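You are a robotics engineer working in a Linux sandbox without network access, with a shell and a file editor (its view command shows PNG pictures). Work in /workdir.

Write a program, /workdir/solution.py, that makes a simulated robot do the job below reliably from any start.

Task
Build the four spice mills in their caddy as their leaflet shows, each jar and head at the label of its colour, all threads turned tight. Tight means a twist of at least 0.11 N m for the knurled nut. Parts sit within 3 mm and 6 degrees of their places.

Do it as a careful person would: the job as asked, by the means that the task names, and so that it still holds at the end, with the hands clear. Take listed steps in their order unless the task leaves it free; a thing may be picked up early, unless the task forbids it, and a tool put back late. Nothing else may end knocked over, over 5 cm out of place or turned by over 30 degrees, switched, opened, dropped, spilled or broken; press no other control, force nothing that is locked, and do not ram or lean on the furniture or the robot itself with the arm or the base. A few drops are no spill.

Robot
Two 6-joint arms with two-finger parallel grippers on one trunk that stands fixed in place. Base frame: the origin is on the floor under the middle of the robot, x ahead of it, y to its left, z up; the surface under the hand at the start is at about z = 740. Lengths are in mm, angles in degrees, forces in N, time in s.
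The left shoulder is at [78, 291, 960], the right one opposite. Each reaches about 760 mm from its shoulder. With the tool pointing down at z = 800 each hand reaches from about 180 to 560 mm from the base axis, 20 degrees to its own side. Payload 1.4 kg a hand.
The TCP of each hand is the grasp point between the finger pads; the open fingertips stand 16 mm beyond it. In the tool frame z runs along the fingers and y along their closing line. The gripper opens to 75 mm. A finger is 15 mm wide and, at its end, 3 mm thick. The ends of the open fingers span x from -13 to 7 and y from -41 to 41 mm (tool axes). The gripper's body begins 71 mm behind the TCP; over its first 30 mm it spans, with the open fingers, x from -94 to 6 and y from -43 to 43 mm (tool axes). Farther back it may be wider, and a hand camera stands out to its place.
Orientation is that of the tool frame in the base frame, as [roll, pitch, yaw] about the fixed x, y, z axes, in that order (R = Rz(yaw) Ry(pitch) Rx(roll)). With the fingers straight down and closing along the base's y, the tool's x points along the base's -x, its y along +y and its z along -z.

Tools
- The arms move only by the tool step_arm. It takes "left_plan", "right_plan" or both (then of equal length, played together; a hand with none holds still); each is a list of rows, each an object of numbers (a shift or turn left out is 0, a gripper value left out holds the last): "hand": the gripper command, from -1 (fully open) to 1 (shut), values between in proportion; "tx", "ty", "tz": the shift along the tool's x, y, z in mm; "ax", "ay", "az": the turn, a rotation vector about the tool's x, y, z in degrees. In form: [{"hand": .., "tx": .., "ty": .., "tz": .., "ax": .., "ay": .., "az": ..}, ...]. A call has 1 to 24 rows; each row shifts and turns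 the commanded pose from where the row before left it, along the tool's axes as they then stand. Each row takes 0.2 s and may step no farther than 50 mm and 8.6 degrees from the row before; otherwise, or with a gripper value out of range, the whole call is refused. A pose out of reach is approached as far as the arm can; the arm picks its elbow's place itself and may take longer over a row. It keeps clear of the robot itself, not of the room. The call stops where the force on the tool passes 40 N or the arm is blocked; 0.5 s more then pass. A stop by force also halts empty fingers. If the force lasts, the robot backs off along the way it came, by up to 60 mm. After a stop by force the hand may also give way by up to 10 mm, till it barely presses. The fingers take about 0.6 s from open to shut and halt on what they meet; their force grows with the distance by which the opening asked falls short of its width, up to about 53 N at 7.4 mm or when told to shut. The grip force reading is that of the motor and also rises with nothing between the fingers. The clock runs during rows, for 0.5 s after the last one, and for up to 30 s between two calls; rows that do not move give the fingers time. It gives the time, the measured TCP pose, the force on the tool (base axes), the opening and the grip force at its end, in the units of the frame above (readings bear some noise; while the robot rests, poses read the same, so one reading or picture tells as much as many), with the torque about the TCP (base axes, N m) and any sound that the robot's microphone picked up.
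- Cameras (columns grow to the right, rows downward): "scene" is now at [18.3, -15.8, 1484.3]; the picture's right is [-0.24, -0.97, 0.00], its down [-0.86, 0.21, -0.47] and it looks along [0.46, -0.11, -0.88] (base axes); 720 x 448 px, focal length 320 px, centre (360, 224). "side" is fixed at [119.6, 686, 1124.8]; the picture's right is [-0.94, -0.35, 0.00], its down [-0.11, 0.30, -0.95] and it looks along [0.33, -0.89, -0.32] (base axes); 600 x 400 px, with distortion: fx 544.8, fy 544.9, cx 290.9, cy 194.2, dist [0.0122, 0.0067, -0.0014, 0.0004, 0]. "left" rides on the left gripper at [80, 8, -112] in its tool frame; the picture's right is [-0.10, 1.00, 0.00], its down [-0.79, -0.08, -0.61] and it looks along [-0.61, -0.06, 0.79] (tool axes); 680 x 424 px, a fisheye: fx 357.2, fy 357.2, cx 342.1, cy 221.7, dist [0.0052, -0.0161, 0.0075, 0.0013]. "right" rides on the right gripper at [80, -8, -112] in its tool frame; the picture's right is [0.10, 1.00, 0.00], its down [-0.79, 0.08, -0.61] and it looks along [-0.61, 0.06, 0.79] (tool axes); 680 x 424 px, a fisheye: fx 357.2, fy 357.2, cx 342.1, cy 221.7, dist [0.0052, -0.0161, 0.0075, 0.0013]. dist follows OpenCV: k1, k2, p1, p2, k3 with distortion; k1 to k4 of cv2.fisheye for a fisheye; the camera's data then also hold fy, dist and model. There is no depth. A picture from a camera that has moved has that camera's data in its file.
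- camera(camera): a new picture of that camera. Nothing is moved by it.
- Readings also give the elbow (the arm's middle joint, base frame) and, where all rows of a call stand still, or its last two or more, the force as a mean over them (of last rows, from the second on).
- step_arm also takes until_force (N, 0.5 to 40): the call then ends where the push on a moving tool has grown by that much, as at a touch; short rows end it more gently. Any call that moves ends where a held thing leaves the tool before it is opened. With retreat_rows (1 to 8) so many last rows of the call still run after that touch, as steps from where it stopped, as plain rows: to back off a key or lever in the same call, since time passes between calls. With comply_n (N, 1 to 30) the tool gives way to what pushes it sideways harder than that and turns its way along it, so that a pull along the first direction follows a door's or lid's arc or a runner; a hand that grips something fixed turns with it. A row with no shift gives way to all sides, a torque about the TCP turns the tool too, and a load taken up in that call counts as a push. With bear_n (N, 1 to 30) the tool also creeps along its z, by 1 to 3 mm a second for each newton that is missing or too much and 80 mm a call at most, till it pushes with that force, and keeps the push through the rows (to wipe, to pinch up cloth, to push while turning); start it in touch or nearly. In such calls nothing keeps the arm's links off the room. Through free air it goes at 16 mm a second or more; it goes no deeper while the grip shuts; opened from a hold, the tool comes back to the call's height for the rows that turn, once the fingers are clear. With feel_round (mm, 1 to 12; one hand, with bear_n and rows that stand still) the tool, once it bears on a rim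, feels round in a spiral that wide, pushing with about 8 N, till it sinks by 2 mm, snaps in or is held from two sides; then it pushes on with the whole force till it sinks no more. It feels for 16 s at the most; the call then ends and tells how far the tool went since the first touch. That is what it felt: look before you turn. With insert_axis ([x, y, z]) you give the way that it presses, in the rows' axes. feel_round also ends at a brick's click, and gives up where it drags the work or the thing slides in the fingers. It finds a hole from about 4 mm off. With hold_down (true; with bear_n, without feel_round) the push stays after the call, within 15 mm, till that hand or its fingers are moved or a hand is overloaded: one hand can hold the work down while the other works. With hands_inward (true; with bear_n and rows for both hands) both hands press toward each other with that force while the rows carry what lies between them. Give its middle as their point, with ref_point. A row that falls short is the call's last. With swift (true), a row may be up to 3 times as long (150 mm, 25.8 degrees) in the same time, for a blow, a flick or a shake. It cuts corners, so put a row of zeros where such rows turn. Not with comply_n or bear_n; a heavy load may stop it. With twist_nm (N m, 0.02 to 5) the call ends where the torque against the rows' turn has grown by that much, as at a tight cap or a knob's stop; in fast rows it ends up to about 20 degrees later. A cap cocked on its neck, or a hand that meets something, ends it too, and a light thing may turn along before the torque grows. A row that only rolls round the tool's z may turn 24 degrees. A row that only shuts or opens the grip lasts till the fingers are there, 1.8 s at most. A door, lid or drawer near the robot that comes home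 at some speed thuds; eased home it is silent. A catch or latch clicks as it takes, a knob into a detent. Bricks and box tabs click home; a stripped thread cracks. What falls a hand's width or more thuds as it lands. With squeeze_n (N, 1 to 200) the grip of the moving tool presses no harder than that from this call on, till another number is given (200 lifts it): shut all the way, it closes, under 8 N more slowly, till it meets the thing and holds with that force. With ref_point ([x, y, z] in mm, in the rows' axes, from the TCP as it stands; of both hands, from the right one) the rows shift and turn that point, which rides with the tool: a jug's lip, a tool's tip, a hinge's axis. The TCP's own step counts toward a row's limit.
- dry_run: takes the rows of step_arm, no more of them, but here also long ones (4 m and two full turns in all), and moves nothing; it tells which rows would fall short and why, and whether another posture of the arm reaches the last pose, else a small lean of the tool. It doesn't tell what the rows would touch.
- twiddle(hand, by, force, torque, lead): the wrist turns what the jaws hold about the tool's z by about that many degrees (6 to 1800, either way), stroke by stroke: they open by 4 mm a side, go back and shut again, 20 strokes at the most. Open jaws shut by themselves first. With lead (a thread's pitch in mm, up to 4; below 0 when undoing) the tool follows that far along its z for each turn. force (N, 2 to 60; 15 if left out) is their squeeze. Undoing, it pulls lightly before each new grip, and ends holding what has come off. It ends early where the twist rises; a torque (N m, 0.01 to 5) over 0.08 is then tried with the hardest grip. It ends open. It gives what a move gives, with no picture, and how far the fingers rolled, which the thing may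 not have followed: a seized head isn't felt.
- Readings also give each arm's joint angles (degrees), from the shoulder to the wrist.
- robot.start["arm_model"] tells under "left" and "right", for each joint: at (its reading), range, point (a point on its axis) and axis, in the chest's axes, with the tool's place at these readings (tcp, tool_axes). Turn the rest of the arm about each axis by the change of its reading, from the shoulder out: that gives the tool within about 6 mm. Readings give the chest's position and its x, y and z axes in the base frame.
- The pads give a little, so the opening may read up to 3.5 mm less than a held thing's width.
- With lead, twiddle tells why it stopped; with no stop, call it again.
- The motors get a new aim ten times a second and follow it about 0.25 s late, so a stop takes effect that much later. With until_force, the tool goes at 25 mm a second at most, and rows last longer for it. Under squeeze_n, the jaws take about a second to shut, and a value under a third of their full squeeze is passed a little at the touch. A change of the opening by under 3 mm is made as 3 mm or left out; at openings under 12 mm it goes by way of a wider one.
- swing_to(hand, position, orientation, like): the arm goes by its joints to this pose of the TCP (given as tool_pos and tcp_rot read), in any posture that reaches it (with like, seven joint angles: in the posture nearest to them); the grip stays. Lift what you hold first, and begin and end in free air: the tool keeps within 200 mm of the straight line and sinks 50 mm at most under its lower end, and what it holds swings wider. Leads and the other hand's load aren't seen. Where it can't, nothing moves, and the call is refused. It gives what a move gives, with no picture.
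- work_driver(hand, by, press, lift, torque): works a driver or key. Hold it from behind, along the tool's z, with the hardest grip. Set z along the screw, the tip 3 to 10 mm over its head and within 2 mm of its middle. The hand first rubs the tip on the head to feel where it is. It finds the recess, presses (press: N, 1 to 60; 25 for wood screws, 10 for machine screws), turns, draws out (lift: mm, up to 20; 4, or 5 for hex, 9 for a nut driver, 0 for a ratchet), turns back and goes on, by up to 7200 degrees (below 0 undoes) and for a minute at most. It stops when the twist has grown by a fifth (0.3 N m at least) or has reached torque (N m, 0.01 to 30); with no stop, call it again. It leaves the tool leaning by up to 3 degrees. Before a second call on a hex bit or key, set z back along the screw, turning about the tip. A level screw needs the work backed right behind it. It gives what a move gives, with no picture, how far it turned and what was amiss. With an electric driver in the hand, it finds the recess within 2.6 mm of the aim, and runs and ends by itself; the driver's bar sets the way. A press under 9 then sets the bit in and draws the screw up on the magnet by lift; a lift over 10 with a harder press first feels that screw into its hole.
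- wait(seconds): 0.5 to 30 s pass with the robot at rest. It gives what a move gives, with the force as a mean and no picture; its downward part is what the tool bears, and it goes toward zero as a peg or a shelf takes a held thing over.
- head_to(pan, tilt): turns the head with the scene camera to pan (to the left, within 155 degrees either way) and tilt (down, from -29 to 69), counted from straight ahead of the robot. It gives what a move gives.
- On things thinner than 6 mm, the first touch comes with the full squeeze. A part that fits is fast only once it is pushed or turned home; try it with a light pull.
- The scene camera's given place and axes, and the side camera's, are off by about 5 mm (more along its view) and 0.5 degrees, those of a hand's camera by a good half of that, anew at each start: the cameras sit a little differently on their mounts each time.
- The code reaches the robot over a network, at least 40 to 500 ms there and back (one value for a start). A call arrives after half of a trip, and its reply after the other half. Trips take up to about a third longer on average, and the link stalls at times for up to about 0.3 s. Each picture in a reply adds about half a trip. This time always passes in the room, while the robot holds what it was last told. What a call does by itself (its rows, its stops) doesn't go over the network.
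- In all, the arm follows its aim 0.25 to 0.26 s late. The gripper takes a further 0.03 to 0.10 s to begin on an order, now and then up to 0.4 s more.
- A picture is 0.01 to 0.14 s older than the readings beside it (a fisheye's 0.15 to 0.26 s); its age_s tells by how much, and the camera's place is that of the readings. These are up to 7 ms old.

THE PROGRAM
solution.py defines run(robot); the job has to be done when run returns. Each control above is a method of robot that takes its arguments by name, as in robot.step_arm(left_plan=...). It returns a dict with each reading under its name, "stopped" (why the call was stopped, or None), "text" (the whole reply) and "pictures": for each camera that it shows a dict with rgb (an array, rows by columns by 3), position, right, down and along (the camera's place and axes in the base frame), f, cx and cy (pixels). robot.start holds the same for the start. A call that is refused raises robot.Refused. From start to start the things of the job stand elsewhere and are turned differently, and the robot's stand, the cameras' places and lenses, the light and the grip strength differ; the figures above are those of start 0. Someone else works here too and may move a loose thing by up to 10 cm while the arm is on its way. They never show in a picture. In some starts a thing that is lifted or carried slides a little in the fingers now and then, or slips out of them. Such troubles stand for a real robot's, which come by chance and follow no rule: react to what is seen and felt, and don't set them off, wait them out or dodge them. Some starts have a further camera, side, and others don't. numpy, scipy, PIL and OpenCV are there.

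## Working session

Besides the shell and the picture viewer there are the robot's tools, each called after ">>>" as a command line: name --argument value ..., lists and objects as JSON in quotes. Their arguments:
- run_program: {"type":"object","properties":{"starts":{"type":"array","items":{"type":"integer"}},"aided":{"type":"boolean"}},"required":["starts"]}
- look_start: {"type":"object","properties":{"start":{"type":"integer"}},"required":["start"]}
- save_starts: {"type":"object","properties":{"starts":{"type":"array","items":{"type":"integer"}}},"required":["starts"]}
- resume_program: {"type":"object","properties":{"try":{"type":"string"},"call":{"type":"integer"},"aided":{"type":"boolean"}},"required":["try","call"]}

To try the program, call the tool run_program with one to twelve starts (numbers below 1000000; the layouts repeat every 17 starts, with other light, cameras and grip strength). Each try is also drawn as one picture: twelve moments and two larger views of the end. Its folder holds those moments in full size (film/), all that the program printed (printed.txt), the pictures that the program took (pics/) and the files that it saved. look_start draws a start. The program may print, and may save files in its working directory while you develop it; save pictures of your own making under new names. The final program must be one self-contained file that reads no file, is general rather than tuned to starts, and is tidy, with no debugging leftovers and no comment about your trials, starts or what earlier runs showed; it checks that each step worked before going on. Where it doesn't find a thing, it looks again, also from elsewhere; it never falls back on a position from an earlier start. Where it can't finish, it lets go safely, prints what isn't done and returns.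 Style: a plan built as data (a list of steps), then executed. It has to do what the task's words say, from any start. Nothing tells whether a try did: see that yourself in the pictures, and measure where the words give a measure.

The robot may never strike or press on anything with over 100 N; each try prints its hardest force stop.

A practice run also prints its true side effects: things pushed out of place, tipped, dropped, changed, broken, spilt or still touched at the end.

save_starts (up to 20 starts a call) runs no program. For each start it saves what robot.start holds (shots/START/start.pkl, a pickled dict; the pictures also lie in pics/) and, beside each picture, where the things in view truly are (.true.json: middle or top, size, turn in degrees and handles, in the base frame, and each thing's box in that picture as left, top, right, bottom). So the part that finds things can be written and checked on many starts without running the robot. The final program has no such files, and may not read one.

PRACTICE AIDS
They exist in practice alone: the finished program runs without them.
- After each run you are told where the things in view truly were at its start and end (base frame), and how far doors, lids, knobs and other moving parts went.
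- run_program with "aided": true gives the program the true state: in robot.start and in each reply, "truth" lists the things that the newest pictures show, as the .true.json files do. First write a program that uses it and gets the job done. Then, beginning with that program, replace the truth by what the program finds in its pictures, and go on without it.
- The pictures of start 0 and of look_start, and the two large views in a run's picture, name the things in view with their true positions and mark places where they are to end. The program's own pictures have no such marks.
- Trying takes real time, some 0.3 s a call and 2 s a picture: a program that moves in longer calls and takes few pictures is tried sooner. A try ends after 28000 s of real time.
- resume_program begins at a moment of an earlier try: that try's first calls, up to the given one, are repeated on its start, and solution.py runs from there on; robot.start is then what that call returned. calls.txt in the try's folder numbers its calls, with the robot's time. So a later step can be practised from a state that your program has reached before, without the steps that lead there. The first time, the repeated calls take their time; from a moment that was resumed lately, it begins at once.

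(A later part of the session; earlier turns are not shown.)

```bash
cd /workdir; cat src/10_geom.py src/20_arm.py
```

```text
import contextlib
import copy
import itertools
from collections import namedtuple

import cv2
import numpy as np
from scipy import ndimage, sparse
from scipy.optimize import linear_sum_assignment
from scipy.spatial.transform import Rotation

DEG = np.pi / 180
UP = np.array([0.0, 0.0, 1.0])


# ---------------------------------------------------------------- geometry

def turn(vector):
    """Rotation matrices of rotation vectors (radians)."""
    vector = np.array(vector, float)
    return Rotation.from_rotvec(vector.reshape(-1, 3)).as_matrix().reshape(vector.shape + (3,))


def turn_of(matrix):
    return Rotation.from_matrix(matrix).as_rotvec()


def wrap(angle, period=2 * np.pi):
    return (angle + period / 2) % period - period / 2


def unit(v):
    return v / (np.linalg.norm(v, axis=-1, keepdims=True) + 1e-12)


def about_z(angle):
    return turn(np.multiply.outer(angle, UP))


def lattice(*axes):
    return np.stack(np.meshgrid(*axes, indexing="ij"), -1).reshape(-1, len(axes))


def span(half, step):
    return np.arange(-int(half / step), int(half / step) + 1) * step


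def attitude(yaw, lean=0.0):
    """Tool axes for fingers that point down, lean toward the heading `yaw` and close level."""
    yaw, lean = np.broadcast_arrays(yaw, lean)
    angles = np.stack([yaw, np.pi - lean], -1)
    return Rotation.from_euler("ZY", angles).as_matrix()


class Chain:
    """Kinematics of one arm, from the robot's own arm model."""

    SQUARE = np.radians([0, 0, 90, 90, 90, 0])

    def __init__(self, start, side):
        model = start["arm_model"][side]
        self.joints = [i for i, axis in enumerate(model["axis"]) if any(axis)]
        self.limits = np.radians(np.array(model["range"])[self.joints])
        self.zero = np.radians(np.array(model["at"])[self.joints])
        chest = np.array(start["chest position"], float)
        self.points = np.array(model["point"])[self.joints] + chest
        self.axes = unit(np.array(model["axis"])[self.joints])
        self.tcp = np.array(model["tcp"]) + chest
        self.tilt, self.shift = np.eye(3), np.zeros(3)
        self.tool = Rotation.from_matrix(np.array(model["tool_axes"]).T).as_matrix()
        tcp, tool, points, axes = self.frames(self.SQUARE)
        self.tcp, self.tool, self.points, self.axes = tcp, tool.round(), points, axes.round()
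        self.zero = self.SQUARE
        self.points[:, 1] = self.tcp[1] = points[0, 1]
        self.signs = self.axes.sum(1)
        wrist = np.array([points[5, 0], points[0, 1], points[4, 2]])
        self.wrist = self.tool.T @ (wrist - self.tcp)
        self.drop = points[3, 2] - wrist[2]

    def frames(self, q):
        """TCP, tool axes, joint points and joint axes at joint angles q."""
        steps = turn(self.axes * (q - self.zero)[:, None])
        rot, shift, points, axes = self.tilt, self.shift, [], []
        for point, axis, step in zip(self.points, self.axes, steps):
            points.append(rot @ point + shift)
            axes.append(rot @ axis)
            shift = shift + rot @ (point - step @ point)
            rot = rot @ step
        return rot @ self.tcp + shift, rot @ self.tool, np.array(points), np.array(axes)

    def pose(self, q):
        return self.frames(q)[:2]

    def jacobian(self, q):
        tcp, _, points, axes = self.frames(q)
        return np.vstack([np.cross(axes, tcp - points).T, axes.T])

    def solve(self, tcp, rot):
        """Joint angles for one pose or many; not a number where out of reach."""
        base, shoulder, elbow, pitch = self.points[:4]
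        tcp, rot = (tcp - self.shift) @ self.tilt, self.tilt.T @ rot
        wrist = tcp + rot @ self.wrist - base
        heading = np.arctan2(wrist[..., 1], wrist[..., 0])
        local = turn(-heading[..., None] * UP) @ rot @ self.tool.T
        bend = np.arctan2(local[..., 0, 2], local[..., 2, 2])
        sway = -np.arcsin(np.clip(local[..., 1, 2], -1, 1))
        roll = np.arctan2(local[..., 1, 0], local[..., 1, 1])
        out = np.hypot(wrist[..., 0], wrist[..., 1]) + self.drop * np.sin(bend) - (shoulder - base)[0]
        up = wrist[..., 2] + self.drop * np.cos(bend) - (shoulder - base)[2]
        upper, fore = np.linalg.norm(elbow - shoulder), np.linalg.norm(pitch - elbow)
        kink = np.arctan2((pitch - elbow)[0], (pitch - elbow)[2])
        with np.errstate(invalid="ignore"):
            fold = np.arccos((out ** 2 + up ** 2 - upper ** 2 - fore ** 2) / (2 * upper * fore))
        lift = np.arctan2(out, up) - np.arctan2(fore * np.sin(fold), upper + fore * np.cos(fold))
        angles = [heading, lift, fold - kink, wrap(bend - lift - fold + kink), sway, roll]
        return self.SQUARE + np.stack(angles, -1) * self.signs

    def shoulder(self):
        return self.tilt @ self.points[1] + self.shift

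    def knuckle(self, tcp, rot):
        """The middle of the motor that juts out of the wrist, ahead of the arm and square to the tool."""
        wrist = tcp + rot @ self.wrist
        return wrist + 56 * unit(np.cross(rot[..., 2], np.cross(UP, wrist - self.points[0])))

    def weight(self, q, load=0.0):
        """Torque (N m) that gravity puts on each joint, with `load` kg in the hand."""
        tcp, rot, points, axes = self.frames(q)
        wrist = tcp + rot @ self.wrist
        lumps = [((points[1] + points[2]) / 2, 1.4, 2), ((points[2] + points[3]) / 2, 1.0, 3),
                 ((points[3] + wrist) / 2, 0.45, 4), (wrist + 20 * rot[:, 2], 0.4, 5),
                 (wrist + rot @ [15, 0, 75], 0.7, 6), (tcp, load, 6)]
        lever = np.cross(axes, UP)
        torque = np.zeros(6)
        for place, mass, carried_by in lumps:
            torque[:carried_by] += 9.81e-3 * mass * ((place - points) * lever).sum(1)[:carried_by]
        return torque


# ---------------------------------------------------------------- cameras

def hand_pieces(width):
    """Corners (tool frame) of the convex pieces of the gripper that its camera sees."""
    finger = np.array([(4.5, 0, 16.5), (4.5, 3, 16.5), (-9, 0, 16.5), (-9, 3, 16.5), (-36, 0, -23), (4.5, 11, -12)])
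    root = np.array([(4.5, 0, -12), (4.5, 11, -12), (-36, 0, -23), (4.5, 25, -50), (4.5, 28, -66), (4.5, 0, -66), (-75, 0, -56)])
    body = np.array([(x, y, z) for x in (-90, 5) for y in (-62, 62) for z in (-63, -110)], float)
    return [(piece + [0, width / 2, 0]) * [1, side, 1] for piece in (finger, root) for side in (1, -1)] + [body]


class View:
    """A picture with its lens and the camera's place."""

    def __init__(self, picture, place=None, axes=None):
        self.rgb = picture["rgb"]
        self.focal = np.array([picture["f"], picture.get("fy", picture["f"])])
        self.centre = np.array([picture["cx"], picture["cy"]])
        self.fisheye = picture["dist"] if picture.get("model") == "fisheye" else None
        given = np.array([picture["right"], picture["down"], picture["along"]]).T
        self.place = np.array(picture["position"]) if place is None else place
        self.axes = Rotation.from_matrix(given).as_matrix() if axes is None else axes

    def bent(self, angle):
        k, square = self.fisheye, angle * angle
        return 1 + square * (k[0] + square * (k[1] + square * (k[2] + square * k[3])))

    def pixels(self, local):
        """Pixels of points given in the camera's axes."""
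        if self.fisheye is None:
            return local[..., :2] / np.maximum(local[..., 2:], 1e-6) * self.focal + self.centre
        radius = np.hypot(local[..., 0], local[..., 1]) + 1e-9
        angle = np.arctan2(radius, local[..., 2])
        return local[..., :2] * (angle * self.bent(angle) / radius)[..., None] * self.focal + self.centre

    def project(self, points):
        return self.pixels((np.asarray(points) - self.place) @ self.axes)

    def bearings(self, pixels):
        """Unit rays, in the camera's axes, through pixels."""
        flat = (np.asarray(pixels, float) - self.centre) / self.focal
        radius = np.linalg.norm(flat, axis=-1, keepdims=True) + 1e-12
        angle = np.arctan(radius) if self.fisheye is None else radius
        for _ in range(0 if self.fisheye is None else 5):
            angle = radius / self.bent(angle)
        return np.concatenate([flat * np.sin(angle) / radius, np.cos(angle)], -1)

    def edges(self):
        if not hasattr(self, "field"):
            self.field = edge_field(self.rgb)
        return self.field

    def softened(self):
        """The same view with broader edges, for a rough search."""
        view = copy.copy(self)
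        view.field = edge_field(self.rgb, 2.5, 8.0, 0.015)
        return view

    def clear(self):
        """Mask of the picture's part that the hand does not cover."""
        if not hasattr(self, "mask"):
            self.mask = np.zeros(self.rgb.shape[:2], np.uint8)
            self.mask[3:-3, 3:-3] = 255
            for piece in hand_pieces(self.width):
                corners = piece[:, None] + np.linspace(0, 1, 6)[:, None, None, None] * (piece - piece[:, None])
                pixels = self.project(self.tcp + corners.reshape(-1, 3) @ self.tool.T)
                cv2.fillPoly(self.mask, [cv2.convexHull(pixels.round().astype(np.int32))], 0)
            self.mask = cv2.erode(self.mask, np.ones((7, 7), np.uint8))
        return self.mask

    def shows(self, pixels):
        return sample(self.clear(), pixels.reshape(-1, 1, 2) if pixels.ndim < 3 else pixels).reshape(pixels.shape[:-1]) > 127


# ---------------------------------------------------------------- arms

STRAIGHT = 13.8 * DEG


class Trouble(Exception):
    """A step went otherwise than planned."""


class Arm:
    """One arm, steered by where its hand truly is: offsets, sag, play and friction are allowed for."""

    # A moving joint trails its command by STICK; for each N m of weight it trails by RUB more and sinks by DROOP,
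    # and for each N m of load it sinks by GIVE.
    STICK = np.radians([0.43, 0.6, 0.65, 1.07, 0.94, 0.82])
    RUB = np.radians([0.0, 0.115, 0.08, 0.3, 0.0, 0.4])
    DROOP = np.radians([0.0, 0.03, 0.04, 0.0, 0.0, 0.0])
    GIVE = np.radians([0.72, 0.72, 0.72, 5.7, 5.7, 5.7])
    # A link bends away from its motor by SAG (for each N m) and has PLAY.
    SAG = np.radians([0.0, 0.04, 0.07, 0.35, 0.52, 0.35])
    PLAY = np.radians([0.18, 0.1, 0.06, 0.08, 0.16, 0.1])
    PLAY_WIDTH = np.radians([0.1, 0.4, 0.4, 0.5, 0.4, 0.3])

    def __init__(self, robot, side):
        self.robot, self.side = robot, side
        self.motors = Chain(robot.start, side)
        self.chain = Chain(robot.start, side)
        self.offsets = np.zeros(6)
        self.friction, self.mass = np.ones(6), 0.0
        self.read(robot.start)
        self.command = self.q.copy()
        self.aim = self.reading
        outward = 1 if side == "left" else -1
        self.aside = np.array([260.0, 470 * outward, 1010]), attitude(0.3 * outward, 15 * DEG)
        self.mate = Thing("arm", (60, -300 * outward, 860), about_z(-40 * DEG * outward))
        camera = View(robot.start["pictures"][side])
        tcp, rot = self.reading
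        self.mount = rot.T @ (camera.place - tcp), rot.T @ camera.axes

    def read(self, reply):
        self.reply = reply
        rot = Rotation.from_euler("xyz", reply[self.side + "_tcp_rot"], degrees=True).as_matrix()
        self.reading = np.array(reply[self.side + "_tool_pos"], float), rot
        self.q = self.motors.solve(*self.reading)
        self.width = reply[self.side + "_grip_width"]

    def yielding(self, q, lag):
        """How far the links stand from the motors' readings, apart from the fixed offsets."""
        return self.SAG * self.chain.weight(q, self.mass) - self.PLAY * np.tanh(lag / self.PLAY_WIDTH)

    def links(self):
        return self.q + self.offsets + self.yielding(self.q, self.command - self.q)

    def pose(self):
        return self.chain.pose(self.links())

    def look(self):
        tcp, rot = self.pose()
        picture = self.robot.camera(camera=self.side)["pictures"][self.side]
        view = View(picture, tcp + rot @ self.mount[0], rot @ self.mount[1])
        view.side, view.width, view.joints = self.side, self.width, self.links() - self.offsets
        view.tcp, view.tool = tcp, rot
        view.raw = self.q, self.command - self.q  #DEV
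        return view

    def send(self, commands, hand=None, **options):
        """Play joint commands as rows of the tool, rounded as the robot rounds them."""
        rows, last, moving = [], self.command, np.any(np.array(commands) != self.command)
        for command in commands:
            (here, now), (there, then) = self.motors.pose(last), self.motors.pose(command)
            parts = int(max(np.linalg.norm(there - here) / 42, np.linalg.norm(turn_of(now.T @ then)) / DEG / 7.5)) + 1
            for share in np.arange(1, parts + 1) / parts:
                tcp, rot = self.motors.pose(last + (command - last) * share)
                place, axes = self.aim
                shift, swing = (axes.T @ (tcp - place)).round(1), (turn_of(axes.T @ rot) / DEG).round(2)
                rows.append(dict(zip(("tx", "ty", "tz", "ax", "ay", "az"), [*shift.tolist(), *swing.tolist()])))
                self.aim = place + axes @ shift, axes @ turn(swing * DEG)
            last = command
        if hand is not None:
            rows[0]["hand"] = float(hand)
        self.command = last
        for first in range(0, len(rows), 24):
            try:
                self.read(self.robot.step_arm(**{self.side + "_plan": rows[first:first + 24]}, **options))
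                stopped, short = self.reply["stopped"], "out of reach" in self.reply["text"]
            except self.robot.Refused as refusal:
                stopped, short = f"refused: {refusal}", False
            if stopped or short:
                note('STOP', self.reply['text'])  #DEV
                self.hold_still()
            if stopped or (short and moving):
                raise Trouble(f"the {self.side} arm was stopped: {stopped or 'a pose is out of reach'}")

    def anchor(self):
        """Tell the robot the commanded pose outright, for a stop of either arm makes it forget the sum of the rows."""
        angles = Rotation.from_matrix(self.aim[1]).as_euler("xyz", degrees=True)
        with contextlib.suppress(self.robot.Refused):
            self.read(self.robot.swing_to(hand=self.side, position=self.aim[0].tolist(), orientation=angles.tolist(),
                                          like=self.reply[self.side + "_joint angles"]))

    def hold_still(self):
        """Make the pose that the motors read the commanded one."""
        self.command, self.aim = self.q.copy(), self.reading
        self.anchor()

    def band(self, q):
        """The middle and the half width of the band within which a joint's command leaves it at rest."""
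        own, whole = self.chain.weight(q), self.chain.weight(q, self.mass)
        return -self.DROOP * own - self.GIVE * (whole - own), self.friction * (self.STICK + self.RUB * np.abs(whole))

    def follow(self, path, hand=None, free=True, urge=0.0):
        """Draw the links along a path of true joint angles; in free air, learn how far each joint trails.

        A joint that is stuck beyond its band keeps the share `urge` of that surplus.
        """
        commands, start, lag, way = [], self.links(), self.command - self.q, np.zeros(6)
        last, stuck = start, lag - self.band(start)[0]
        for goal in path:
            moving = np.abs(goal - last) > 0.03 * DEG
            way, last = np.where(moving, np.sign(goal - last), way), np.where(moving, goal, last)
            middle, half = self.band(last)
            lag = np.where(way, middle + way * (half + urge * np.maximum(way * stuck - half, 0)), lag)
            commands.append(last - self.offsets - self.yielding(last, lag) + lag)
        before = self.q, self.command  #DEV
        self.send(commands, hand)
        DEV.setdefault('trace', []).append((self.side, DEV['calls'], *before, self.q, self.command, np.array(commands), way, lag, free, self.width))  #DEV
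        if free:
            ratio = np.clip(way * (self.command - self.q - middle) / half, 0.5, 1.6)
            self.friction = np.clip(self.friction * np.where(way * (last - start) > DEG, ratio ** 0.12, 1), 0.6, 1.6)

    def sweep(self, *goals, hand=None):
        """Go through true joint angles, all joints together, and ease into the last."""
        path = [self.links()]
        for goal in goals:
            count = int(np.abs(goal - path[-1]).max() / DEG / 5) + 1
            path += list(np.linspace(path[-1], goal, count + 1)[1:])
        before, end = path[-2:]
        self.follow(path[1:-1] + [end + (before - end) * share for share in (0.4, 0.12, 0, 0)], hand, free=False)

    def ranges(self):
        """The least and the greatest true joint angles that can be commanded with the elbow well bent."""
        low, high = self.chain.limits.T + self.offsets + np.array([[3], [-3]]) * DEG
        low[2] = STRAIGHT + self.offsets[2] + 12 * DEG
        return low, high

    def reaches(self, q, margin=3.0):
        low, high = self.ranges()
        return ((q > low + margin * DEG) & (q < high - margin * DEG)).all(-1)

    def serves(self, tcp, rot):
        """Which poses the arm reaches with some degrees and millimetres to spare."""
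        farther = tcp + 8 * unit(tcp - self.chain.shoulder())
        return self.reaches(self.chain.solve(tcp, rot)) & self.reaches(self.chain.solve(farther, rot), 1.5)

    def joints_for(self, tcp, rot):
        q = self.chain.solve(tcp, rot)
        if not self.reaches(q, 0.0).all():
            raise Trouble(f"a pose lies out of the {self.side} arm's reach")
        return q

    def glide(self, tcp, rot, pace=8.0, free=True):
        """Go straight to a true pose, `pace` mm a row, and ease into it."""
        here, now = self.pose()
        swing = turn_of(rot @ now.T)
        count = int(max(np.linalg.norm(tcp - here), np.linalg.norm(swing) * 150) / pace) + 1
        shares = np.r_[np.arange(1, count), count - 0.3, count, count][:, None] / count
        self.follow(self.joints_for(here + shares * (tcp - here), turn(shares * swing) @ now), free=free)

    def miss(self, place, rot, point):
        """How far a point of the tool is from a place (mm), and the tool from some axes (degrees)."""
        here, now = self.pose()
        return np.r_[place - here - now @ point, turn_of(rot @ now.T) / DEG]

    def steer(self, place, rot, point, free=True, pace=1.2):
        """One short move of a point of the tool to a place, by only those joints that are worth their jitter."""
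        q, scale = self.links(), 1 / np.array([0.5, 0.5, 1.0, 1.2, 1.2, 2.0])
        error = self.miss(place, rot, point)
        slopes = self.chain.jacobian(q)
        slopes[:3] += np.cross(slopes[3:].T, self.pose()[1] @ point).T
        slopes[3:] /= DEG
        slopes, wanted, choices = slopes * scale[:, None], error * scale, []
        for used in lattice(*[(0, 1)] * 6)[1:]:
            step = np.linalg.lstsq(slopes * used, wanted, rcond=None)[0]
            jitter = used * np.where(step * (self.command - self.q - self.band(q)[0]) > 0, 0.08, 0.17) * DEG
            choices.append((((wanted - slopes @ step) ** 2).sum() + ((slopes * jitter) ** 2).sum(), step))
        step = min(choices, key=lambda choice: choice[0])[1]
        count = int(np.linalg.norm(error[:3]) / pace) + 2
        self.follow(q + step * np.minimum(np.arange(1, count + 2) / count, 1)[:, None], free=False, urge=0.5 * free)

    def settle(self, place, rot, point, within=(0.7, 0.7, 1.2, 1.5, 1.5, 2.5), tries=4):
        for _ in range(tries):
            if (np.abs(self.miss(place, rot, point)) < within).all():
                break
            self.steer(place, rot, point)

    def open(self, width):
        self.send([self.command] * 2, hand=np.clip(1 - width / 37.5, -1, 1))

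    def shut(self, force):
        self.send([self.command] * 2, hand=1, squeeze_n=force)
```

```bash
cd /workdir; cat src/40_shapes.py src/45_find.py
```

```text
# ---------------------------------------------------------------- outlines

def circle(radius, height, count=48):
    angle = (np.arange(count) + 0.5) * 2 * np.pi / count
    outward = np.stack([np.cos(angle), np.sin(angle), 0 * angle], -1)
    return radius * outward + height * UP, outward


def rim(radius, height, wall=0, cap=0, count=48, slope=0.0):
    """A level circle. It shows with its upper (1) or lower (-1) cap, and with its outer wall (1); or only its far half (-1)."""
    points, outward = circle(radius, height, count)

    def edge(eye):
        sight = unit(eye - points)
        walled, capped = (sight * (wall * outward + slope * UP)).sum(1) > 0.12, cap * sight[:, 2] > 0.1
        seen = walled & capped if wall < 0 else walled | capped
        return points[seen], np.cross(UP, outward)[seen]
    return edge


def flanks(foot, top, count=8):
    """The two side contours of a cone from foot to top, each given as radius and height."""
    share = (np.arange(count)[:, None] + 0.5) / count
    radius, height = ((1 - share) * foot + share * top).T
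    slope = (top[0] - foot[0]) / (top[1] - foot[1])

    def edge(eye):
        cosine = (foot[0] + slope * (eye[2] - foot[1])) / (np.hypot(eye[0], eye[1]) + 1e-9)
        if abs(cosine) > 0.9:
            return np.zeros((2, 0, 3))
        angle = np.arctan2(eye[1], eye[0]) + np.repeat([1, -1], count) * np.arccos(cosine)
        outward = np.stack([np.cos(angle), np.sin(angle), 0 * angle], -1)
        return np.tile(radius, 2)[:, None] * outward + np.tile(height, 2)[:, None] * UP, unit(slope * outward + UP)
    return edge


def line(start, end, normal=UP, count=8):
    """A straight edge of a face; it shows where the face does."""
    start, end = np.array(start, float), np.array(end, float)
    points = start + (np.arange(count)[:, None] + 0.5) / count * (end - start)

    def edge(eye):
        seen = unit(eye - points) @ normal > 0.15
        return points[seen], np.tile(unit(end - start), (seen.sum(), 1))
    return edge


def shifted(edge, shift):
    def moved(eye):
        points, tangents = edge(eye - shift)
        return points + shift, tangents
    return moved


def outline(edges, eye):
    points, tangents = zip(*(edge(eye) for edge in edges))
    return np.concatenate(points), np.concatenate(tangents)


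def edge_field(rgb, blur=0.8, reach=2.5, floor=0.035):
    """Strength and doubled direction of the edges at each pixel, freed of their contrast."""
    image = cv2.GaussianBlur(np.sqrt(rgb.astype(np.float32) + 4), (0, 0), blur)
    across, down = (cv2.Scharr(image, -1, *order, scale=1 / 32) for order in ((1, 0), (0, 1)))
    level = cv2.GaussianBlur((across ** 2 + down ** 2).sum(2), (0, 0), reach) + 3 * floor ** 2
    return np.dstack([(across ** 2 - down ** 2).sum(2), 2 * (across * down).sum(2)]) / level[..., None]


def sample(image, pixels):
    pixels = pixels.astype(np.float32)
    return cv2.remap(image, pixels[..., 0], pixels[..., 1], cv2.INTER_LINEAR)


class Match:
    """How well a thing's outline lies on the edges of some views, for poses near a given one."""

    def __init__(self, edges, views, place, axes=np.eye(3), hidden=None):
        self.terms, self.count = [], 0
        for view in views:
            points, tangents = outline(edges, (view.place - place) @ axes)
            if not len(points):
                continue
            world = place + points @ axes.T
            pixels = view.project(world)
            along = view.project(world + 0.1 * tangents @ axes.T) - pixels
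            seen = view.shows(pixels) & (np.linalg.norm(along, axis=1) > 0.01)
            if hidden is not None:
                seen &= ~hidden(view, world)
            if seen.sum() > min(0.25 * len(points), 30):
                x, y = unit(along[seen]).T
                self.terms.append((view, points[seen], np.stack([y * y - x * x, -2 * x * y], -1)))
                self.count += seen.sum()

    def each(self, places, axes):
        """Support of each point in each view, for a list of poses."""
        for view, points, direction in self.terms:
            world = places[:, None] + points @ np.swapaxes(axes, -1, -2)
            yield np.maximum((sample(view.edges(), view.project(world)) * direction).sum(-1), -0.3)

    def __call__(self, places, axes):
        return sum((support.sum(1) for support in self.each(places, axes)), np.zeros(len(places))) / max(self.count, 1)


# ---------------------------------------------------------------- the things of the job

TABLE = 740.0
AREA = (200, 800, -620, 380)
FLOOR, RIM = 12.0, 29.0
POCKETS = 78.0 * np.array([1.5, 0.5, -0.5, -1.5])
LABELS = -40.0
QUARTERS = about_z(np.arange(4) * np.pi / 2)
COLOURS = {"blue": (40, 80, 160), "red": (165, 45, 45), "black": (50, 50, 50), "green": (50, 125, 65)}


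def rectangle(x, y, half_x, half_y, height):
    corners = [(x + a * half_x, y + b * half_y, height) for a, b in ((1, 1), (-1, 1), (-1, -1), (1, -1))]
    return [line(corners[k - 1], corners[k], count=5) for k in range(4)]


def pocket_wall(y, axes):
    """The top edges of a pocket's wall, each where it stands out against what lies behind."""
    return [line(axes @ (x, -24, RIM) + (0, y, 0), axes @ (x, 24, RIM) + (0, y, 0), axes @ unit(np.array([side, 0, 0.3])), 6)
            for x, side in ((24.7, 1), (29.5, -1))]


def jar_face(axes):
    edges = [((x, -18, z), (x, 18, z)) for x, z in ((22.5, 1.5), (21.3, 6.8), (22.6, 34.6), (22.6, 52.1))]
    edges += [((22.6, y, 35), (22.6, y, 52)) for y in (-18, 18)] + [((21, y, 8), (21, y, 64)) for y in (-21, 21)]
    return [line(axes @ start, axes @ end, axes[:, 0], 6) for start, end in edges]


COLLAR = [rim(18.8, 91.3, 1, 1), rim(16.3, 91.3, 0, 1), rim(18.8, 79, 1),
          flanks((18.8, 79), (18.8, 91), 4), flanks((2.7, 96), (2.7, 118))]
GLASS = [edge for axes in QUARTERS for edge in jar_face(axes)]
OUTLINES = {
    "jar": COLLAR + GLASS,
    "ring": [rim(15.3, 17, 1, 1), rim(11.6, 17, 0, 1), rim(15.3, 0.7, 1, -1), flanks((15.3, 1), (15.3, 17), 5)],
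    "cone": [rim(7.45, 26, 1, 1, 24), rim(3.3, 26, 0, 1, 16), rim(10.1, 0, 1, -1, 32), rim(3.3, 0, 0, -1, 16),
             flanks((10.1, 0), (8.4, 15), 5), flanks((7.45, 16), (7.45, 26), 4)],
    "head": [rim(21.8, 30, 1, 0, 40), rim(22.6, 28.9, 1, 0, 40), rim(22.55, 29.5, -1, 1, 64), rim(3, 30, 0, 1, 16),
             rim(22.55, 0, 1, -1, 64), flanks((22.6, 0), (22.6, 28))],
    "nut": [rim(7.9, 13.6, 1, 1, 32), rim(11, 10.25, 1, 0, 32, 1.0), rim(10.7, 0, 1, -1, 32),
            flanks((10.7, 0), (11, 10.25), 3), flanks((11, 10.25), (7.9, 13.6), 2)],
    "caddy": [edge for y in POCKETS for axes in QUARTERS for edge in pocket_wall(y, axes)]
    + [edge for y in POCKETS for edge in rectangle(LABELS, y, 7.8, 30.8, FLOOR)],
}
HOLES = [shifted(rim(1.6, 30, 0, 1, 8), 16.9 * outward) for outward in about_z(np.arange(12) * 30 * DEG)[:, 0]]
# Solids: middle and half of the length, half width, rounding, bottom, top.
SOLIDS = {
    "jar": [(0, 21, 21, 1.5, 0, 77), (0, 0, 0, 18.8, 77, 91.3), (0, 0, 0, 2.7, 91, 119.5)],
    "ring": [(0, 0, 0, 15.2, 0, 17)],
    "cone": [(0, 0, 0, 9.8, 0, 5), (0, 0, 0, 8.3, 5, 15), (0, 0, 0, 7.3, 15, 26)],
    "head": [(0, 0, 0, 22.6, 0, 30)],
    "nut": [(0, 0, 0, 11, 0, 10.5), (0, 0, 0, 8.5, 10, 14)],
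    "caddy": [(0, 29.5, 146.5, 0, 0, RIM), (-8, 43, 156, 0, 0, FLOOR)],
    "leaflet": [(77, 80, 215, 0, -100, 310)],
    "bench": [(0, 150, 500, 0, -300, 0)],
    "wall": [(150, 150, 700, 0, -100, 900)],
    "arm": [(130, 130, 0, 70, 0, 450)],
}
# The height and the radii of the circles on a standing part's top.
TOPS = {"jar": (91.3, [18.8, 16.3]), "head": (30, [22.5]), "ring": (17, [15.2, 11.2]), "cone": (26, [7.3, 3.2]),
        "nut": (12.5, [7.6, 11])}


class Thing:
    """A thing of a kind, with the place of its foot's middle, its axes and the things that it stands on."""

    colour, supports, seen = None, (), 0

    def __init__(self, kind, place, axes=np.eye(3), score=0.0):
        self.kind, self.place, self.axes, self.score = kind, np.array(place, float), axes, score

    def __str__(self):
        return f"{self.colour} {self.kind}" if self.colour else self.kind

    @property
    def lying(self):
        return self.axes[2, 2] < 0.7

    @property
    def yaw(self):
        x, y, _ = self.axes[:, 2 if self.lying else 0]
        return np.arctan2(y, x)

    def distance(self, points):
        local = (points - self.place).reshape(-1, 3).astype(np.float32)
        x, y, z = self.axes.T.astype(np.float32) @ local.T
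        nearest = np.inf
        for middle, half_x, half_y, rounding, bottom, top in SOLIDS[self.kind]:
            a, b = np.abs(x - middle) - half_x, np.abs(y) - half_y
            aside = np.sqrt(np.maximum(a, 0) ** 2 + np.maximum(b, 0) ** 2) + np.minimum(np.maximum(a, b), 0) - rounding
            nearest = np.minimum(nearest, np.maximum(aside, np.maximum(bottom - z, z - top)))
        return nearest.reshape(np.shape(points)[:-1])

    def hull(self):
        """Points on its surface."""
        outward = circle(1, 0, 12)[1]
        return np.concatenate([outward * (rounding + 1.3 * half) + height * UP
                               for _, half, _, rounding, bottom, top in SOLIDS[self.kind] for height in (bottom, top)])

    def balls(self):
        return np.pad(self.place + self.hull() @ self.axes.T, ((0, 0), (0, 1)))


def stood(kind, place, heading=0.0):
    """A thing that stands on the table under a place."""
    return Thing(kind, np.r_[place[:2], TABLE], about_z(heading))


def laid(kind, middle, heading, slope=0.0):
    """A thing that lies on the table at a place, with its top toward a heading and propped up by a slope."""
    _, half, _, rounding, _, length = SOLIDS[kind][0]
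    slope -= 6 * DEG * (kind == "cone")
    axes = about_z(heading) @ turn([0, np.pi / 2 - slope, 0])
    foot = middle - axes[:, 2] * TOPS[kind][0] / 2
    foot[2] = TABLE + (half + rounding) * np.cos(slope) + length * max(-np.sin(slope), 0)
    return Thing(kind, foot, axes)


def covered_by(things):
    """A test of which points these things hide from a view."""
    def hidden(view, points):
        sight = view.place - points
        steps = np.minimum(np.geomspace(1.5, 220, 26)[:, None], np.linalg.norm(sight, axis=-1))
        probes = points + steps[..., None] * unit(sight)
        return np.any([(thing.distance(probes) < -1.0).any(0) for thing in things] + [np.zeros(len(points), bool)], 0)
    return hidden


def nearby(views, place, reach=430):
    return [view for view in views if np.linalg.norm(view.place - place) < reach]


def refine(thing, views, sideways=3.0, upward=0.0, edges=None, hidden=None):
    """Move and turn a standing thing to where its outline fits several views best."""
    edges = edges or OUTLINES[thing.kind]
    turning = {"jar": 3.0, "caddy": 1.0}.get(thing.kind, 0.0) * DEG * (edges is not COLLAR)
    for reach, rise, step in ((sideways, upward, 1.0), (0.75, min(upward, 0.75), 0.25)):
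        match = Match(edges, views, thing.place, thing.axes, hidden)
        places = thing.place + lattice(span(reach, step), span(reach, step), span(rise, step))
        thing.place = places[match(places, thing.axes).argmax()]
        axes = about_z(span(1, 0.1) * turning) @ thing.axes
        scores = match(np.tile(thing.place, (len(axes), 1)), axes)
        thing.axes, thing.score = axes[scores.argmax()], scores.max()
    thing.seen = len(match.terms)
    return thing


def climb(merit, mean, spread, floor):
    """The change of a pose, near a first guess, that has the greatest merit; by ever closer random trials."""
    chance, spread = np.random.default_rng(0), np.diag(spread ** 2)
    for _ in range(14):
        changes = mean + chance.standard_normal((240, 6)) @ np.linalg.cholesky(spread + np.diag(floor ** 2)).T
        best = changes[np.argsort(-merit(changes))[:30]]
        mean, spread = best.mean(0), 0.3 * spread + 0.7 * (best - mean).T @ (best - mean) / len(best)
    return mean


def fit(thing, view, doubts, reach=4.0, hidden=None, frame=np.eye(3)):
    """The thing at that pose, near its present one, which fits a close view best.

    `doubts` tell how well its place (mm) and its turn (degrees) along the axes of `frame` are known.
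    """
    edges = OUTLINES[thing.kind]
    doubts = np.array(doubts) * [1, 1, 1, DEG, DEG, DEG] + 1e-9
    middle, own = SOLIDS[thing.kind][0][5] / 2 * UP, thing.axes
    sight = (view.place - thing.place - own @ middle) @ frame
    sight, pixel = unit(sight), np.linalg.norm(sight) / view.focal[0]
    firmness = sight / doubts[:3] ** 2

    def poses(changes):
        axes = turn(changes[:, 3:] @ frame.T) @ own
        return thing.place + changes[:, :3] @ frame.T + (own - axes) @ middle, axes

    def merit(match, changes):
        return 8 * match(*poses(changes)) - 2 * np.log1p((changes / doubts) ** 2 / 4).sum(1)

    def match_at(change):
        place, axes = poses(change[None])
        return Match(edges, [view], place[0], axes[0], hidden)

    def shifts(aside, along=0.0):
        steps = lattice(span(aside, 1.2 * pixel), span(aside, 1.2 * pixel), span(along, 5 * pixel))
        across = steps[:, :2] @ np.linalg.svd(sight[None])[2][1:]
        return np.pad(across + np.outer(steps[:, 2] - across @ firmness / (sight @ firmness), sight), ((0, 0), (0, 3)))

    changes = shifts(reach, min(2.5 / np.sqrt(sight @ firmness), 8))
    mean = changes[merit(match_at(np.zeros(6)), changes).argmax()]
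    if thing.kind == "head" and not thing.lying:
        edges, changes, trials = edges + HOLES, mean + shifts(1.2), []
        for own in thing.axes @ about_z(np.arange(0, 30, 1.5) * DEG):
            merits = merit(match_at(mean), changes)
            trials.append((merits.max(), own, changes[merits.argmax()]))
        _, own, mean = max(trials, key=lambda trial: trial[0])
    match = match_at(mean)
    mean = climb(lambda changes: merit(match, changes), mean, np.minimum(doubts, [0.8] * 3 + [4 * DEG] * 3), 0.01 * doubts)
    place, axes = poses(mean[None])
    found = Thing(thing.kind, place[0], axes[0], match(place, axes)[0])
    found.seen = len(match.terms)
    return found


def fit_slid(held, view):
    """A held thing that may have slid or swung between the fingers, at the pose that fits the hand's view best."""
    trials = []
    for swing in span(32, 4) * DEG:
        rot = turn(swing * view.tool[:, 1])
        place, axes = view.tcp + rot @ (held.place - view.tcp), rot @ held.axes
        places = place + lattice(span(10, 0.7), [0], span(14, 0.7)) @ view.tool.T
        scores = Match(OUTLINES[held.kind], [view], place, axes)(places, axes)
        trials.append(Thing(held.kind, places[scores.argmax()], axes, scores.max()))
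    return fit(max(trials, key=lambda trial: trial.score), view, (1.5, 0.4, 1.5, 0.4, 3, 0), 1.0, frame=view.tool)


def jar_axes(jar, views):
    turns = about_z(np.arange(-45, 45, 2.0) * DEG)
    return turns[np.argmax([Match(GLASS, views, jar.place, axes)(jar.place[None], axes)[0] for axes in turns])]


def level_cells(area, cell, height):
    return np.dstack(np.meshgrid(np.arange(*area[:2], cell), np.arange(*area[2:], cell), [height], indexing="ij"))


def level_field(views, height, area, cell):
    """The edges of all views, laid on one level and averaged."""
    cells, total, count = level_cells(area, cell, height), 0, 0
    for view in views:
        pixels = view.project(cells)
        near = np.linalg.norm(cells - view.place, axis=-1) < 450
        seen = cv2.erode((view.shows(pixels) & near).astype(np.uint8), np.ones((5, 5)))
        total, count = total + edge_field(sample(view.rgb, pixels), 0.8, 3.0, 0.05) * seen[..., None], count + seen
    return cells, total / (count[..., None] + 2.0).astype(np.float32)


def correlate(field, points, tangents, cell):
    """Support, at each cell, of level edges about that cell."""
    half = int(np.abs(points[:, :2]).max() / cell) + 4
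    kernel = np.zeros((2 * half + 1, 2 * half + 1, 2), np.float32)
    y, x = tangents[:, :2].T
    np.add.at(kernel, tuple((points[:, :2] / cell + half).round().astype(int).T), np.stack([y * y - x * x, -2 * x * y], -1))
    kernel = cv2.GaussianBlur(kernel, (0, 0), 0.7) / len(points)
    return sum(cv2.filter2D(field[..., k], -1, kernel[..., k], borderType=cv2.BORDER_CONSTANT) for k in (0, 1))


def candidates(kind, views, area, known, screens=(), count=10, upward=0.0, cell=1.25):
    """The likeliest standing things of a kind, the best first; known things and other screens may hide them."""
    height, radii = TOPS[kind]
    cells, field = level_field(views, TABLE + height, area, cell)
    support = correlate(field, *outline([rim(radius, 0, 0, 1, 120) for radius in radii], 1000 * UP), cell)
    peaks = np.argwhere(support == ndimage.maximum_filter(support, 15))
    found = []
    for row, column in peaks[np.argsort(-support[tuple(peaks.T)])]:
        thing = Thing(kind, cells[row, column] - height * UP)
        if len(found) == count or any(other.distance(thing.place + 5 * UP) < 0.6 * max(radii) for other in [*known, *found]):
            continue
        near = nearby(views, thing.place)
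        hidden = covered_by([other for other in [*known, *screens] if 0 < other.distance(thing.place + 5 * UP) < 220])
        if kind == "jar":
            thing.axes = jar_axes(refine(thing, near, 3, upward, COLLAR), near)
        found.append(refine(thing, near, 3, upward, hidden=hidden))
    return sorted(found, key=lambda thing: -thing.score)


def find_lying(kind, views, place, known):
    """The thing of a kind, lying on its side near a place, that fits some views best."""
    def best_near(thing, views, spread):
        match = Match(edges, views, thing.place, thing.axes, covered_by([*known, thing]))
        middle = TOPS[kind][0] / 2 * UP

        def poses(changes):
            axes = thing.axes @ turn(changes[:, 3:] * [1, 1, kind == "jar"])
            return thing.place + changes[:, :3] + (thing.axes - axes) @ middle, axes
        place, axes = poses(climb(lambda changes: match(*poses(changes)), np.zeros(6), spread, 0.02 * spread)[None])
        found = Thing(kind, place[0], axes[0], match(place, axes)[0])
        found.seen = len(match.terms)
        return found

    edges, known = OUTLINES[kind] + GLASS * (kind == "jar"), [thing for thing in known if thing.distance(place) < 200]
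    soft, trials = [view.softened() for view in views], []
    shifts = lattice(span(0.4 * TOPS[kind][0] + 6, 2.5), span(0.4 * TOPS[kind][0] + 6, 2.5), [0])
    for heading, slope in lattice(np.arange(0, 360, 10), [-10, 0, 10, 20] if kind == "jar" else [0]) * DEG:
        thing = laid(kind, place, heading, slope)
        scores = Match(edges, soft, thing.place, thing.axes, covered_by([*known, thing]))(thing.place + shifts, thing.axes)
        trials.append(Thing(kind, thing.place + shifts[scores.argmax()], thing.axes, scores.max()))
    spread = np.array([2, 2, 2, 4 * DEG, 4 * DEG, 6 * DEG])
    trials = sorted(trials, key=lambda thing: -thing.score)[:8]
    DEV['trials'] = trials  #DEV
    trials = [best_near(best_near(thing, soft, spread), views, 0.4 * spread) for thing in trials]
    DEV['fine'] = trials  #DEV
    return max(trials, key=lambda thing: thing.score)


def find_caddy(views, upward=8.0, cell=1.5):
    found = []
    for height in span(upward, 4):
        cells, field = level_field(views, TABLE + height + RIM, AREA, cell)
        points, tangents = outline(OUTLINES["caddy"], 1000 * UP)
        rims = points[:, 2] > 20
        for axes in about_z(span(45, 1.5) * DEG):
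            support = correlate(field, points[rims] @ axes.T, tangents[rims] @ axes.T, cell)
            found.append(Thing("caddy", cells.reshape(-1, 3)[support.argmax()] - RIM * UP, axes, support.max()))
    caddy = max(found, key=lambda thing: thing.score)
    return refine(caddy, nearby(views, caddy.place), 7, 4 if upward else 0)


def colour_at(points, views, hidden):
    """The usual colour at some points, over the views that show them."""
    colours = [np.zeros((0, 3))]
    for view in views:
        pixels = view.project(points)
        colours.append(sample(view.rgb, pixels[None])[0][view.shows(pixels) & ~hidden(view, points)])
    return np.median(np.concatenate(colours), 0)


def name_colours(seen):
    """Share out the four colours' names among four colours seen."""
    def hue(rgb):
        logs = np.log(np.array(rgb, float) + 8)
        return logs - logs.mean(-1, keepdims=True)
    unlike = np.linalg.norm(hue(seen)[:, None] - 0.7 * hue(list(COLOURS.values())), axis=-1)
    return [list(COLOURS)[k] for k in linear_sum_assignment(unlike ** 2)[1]]
```

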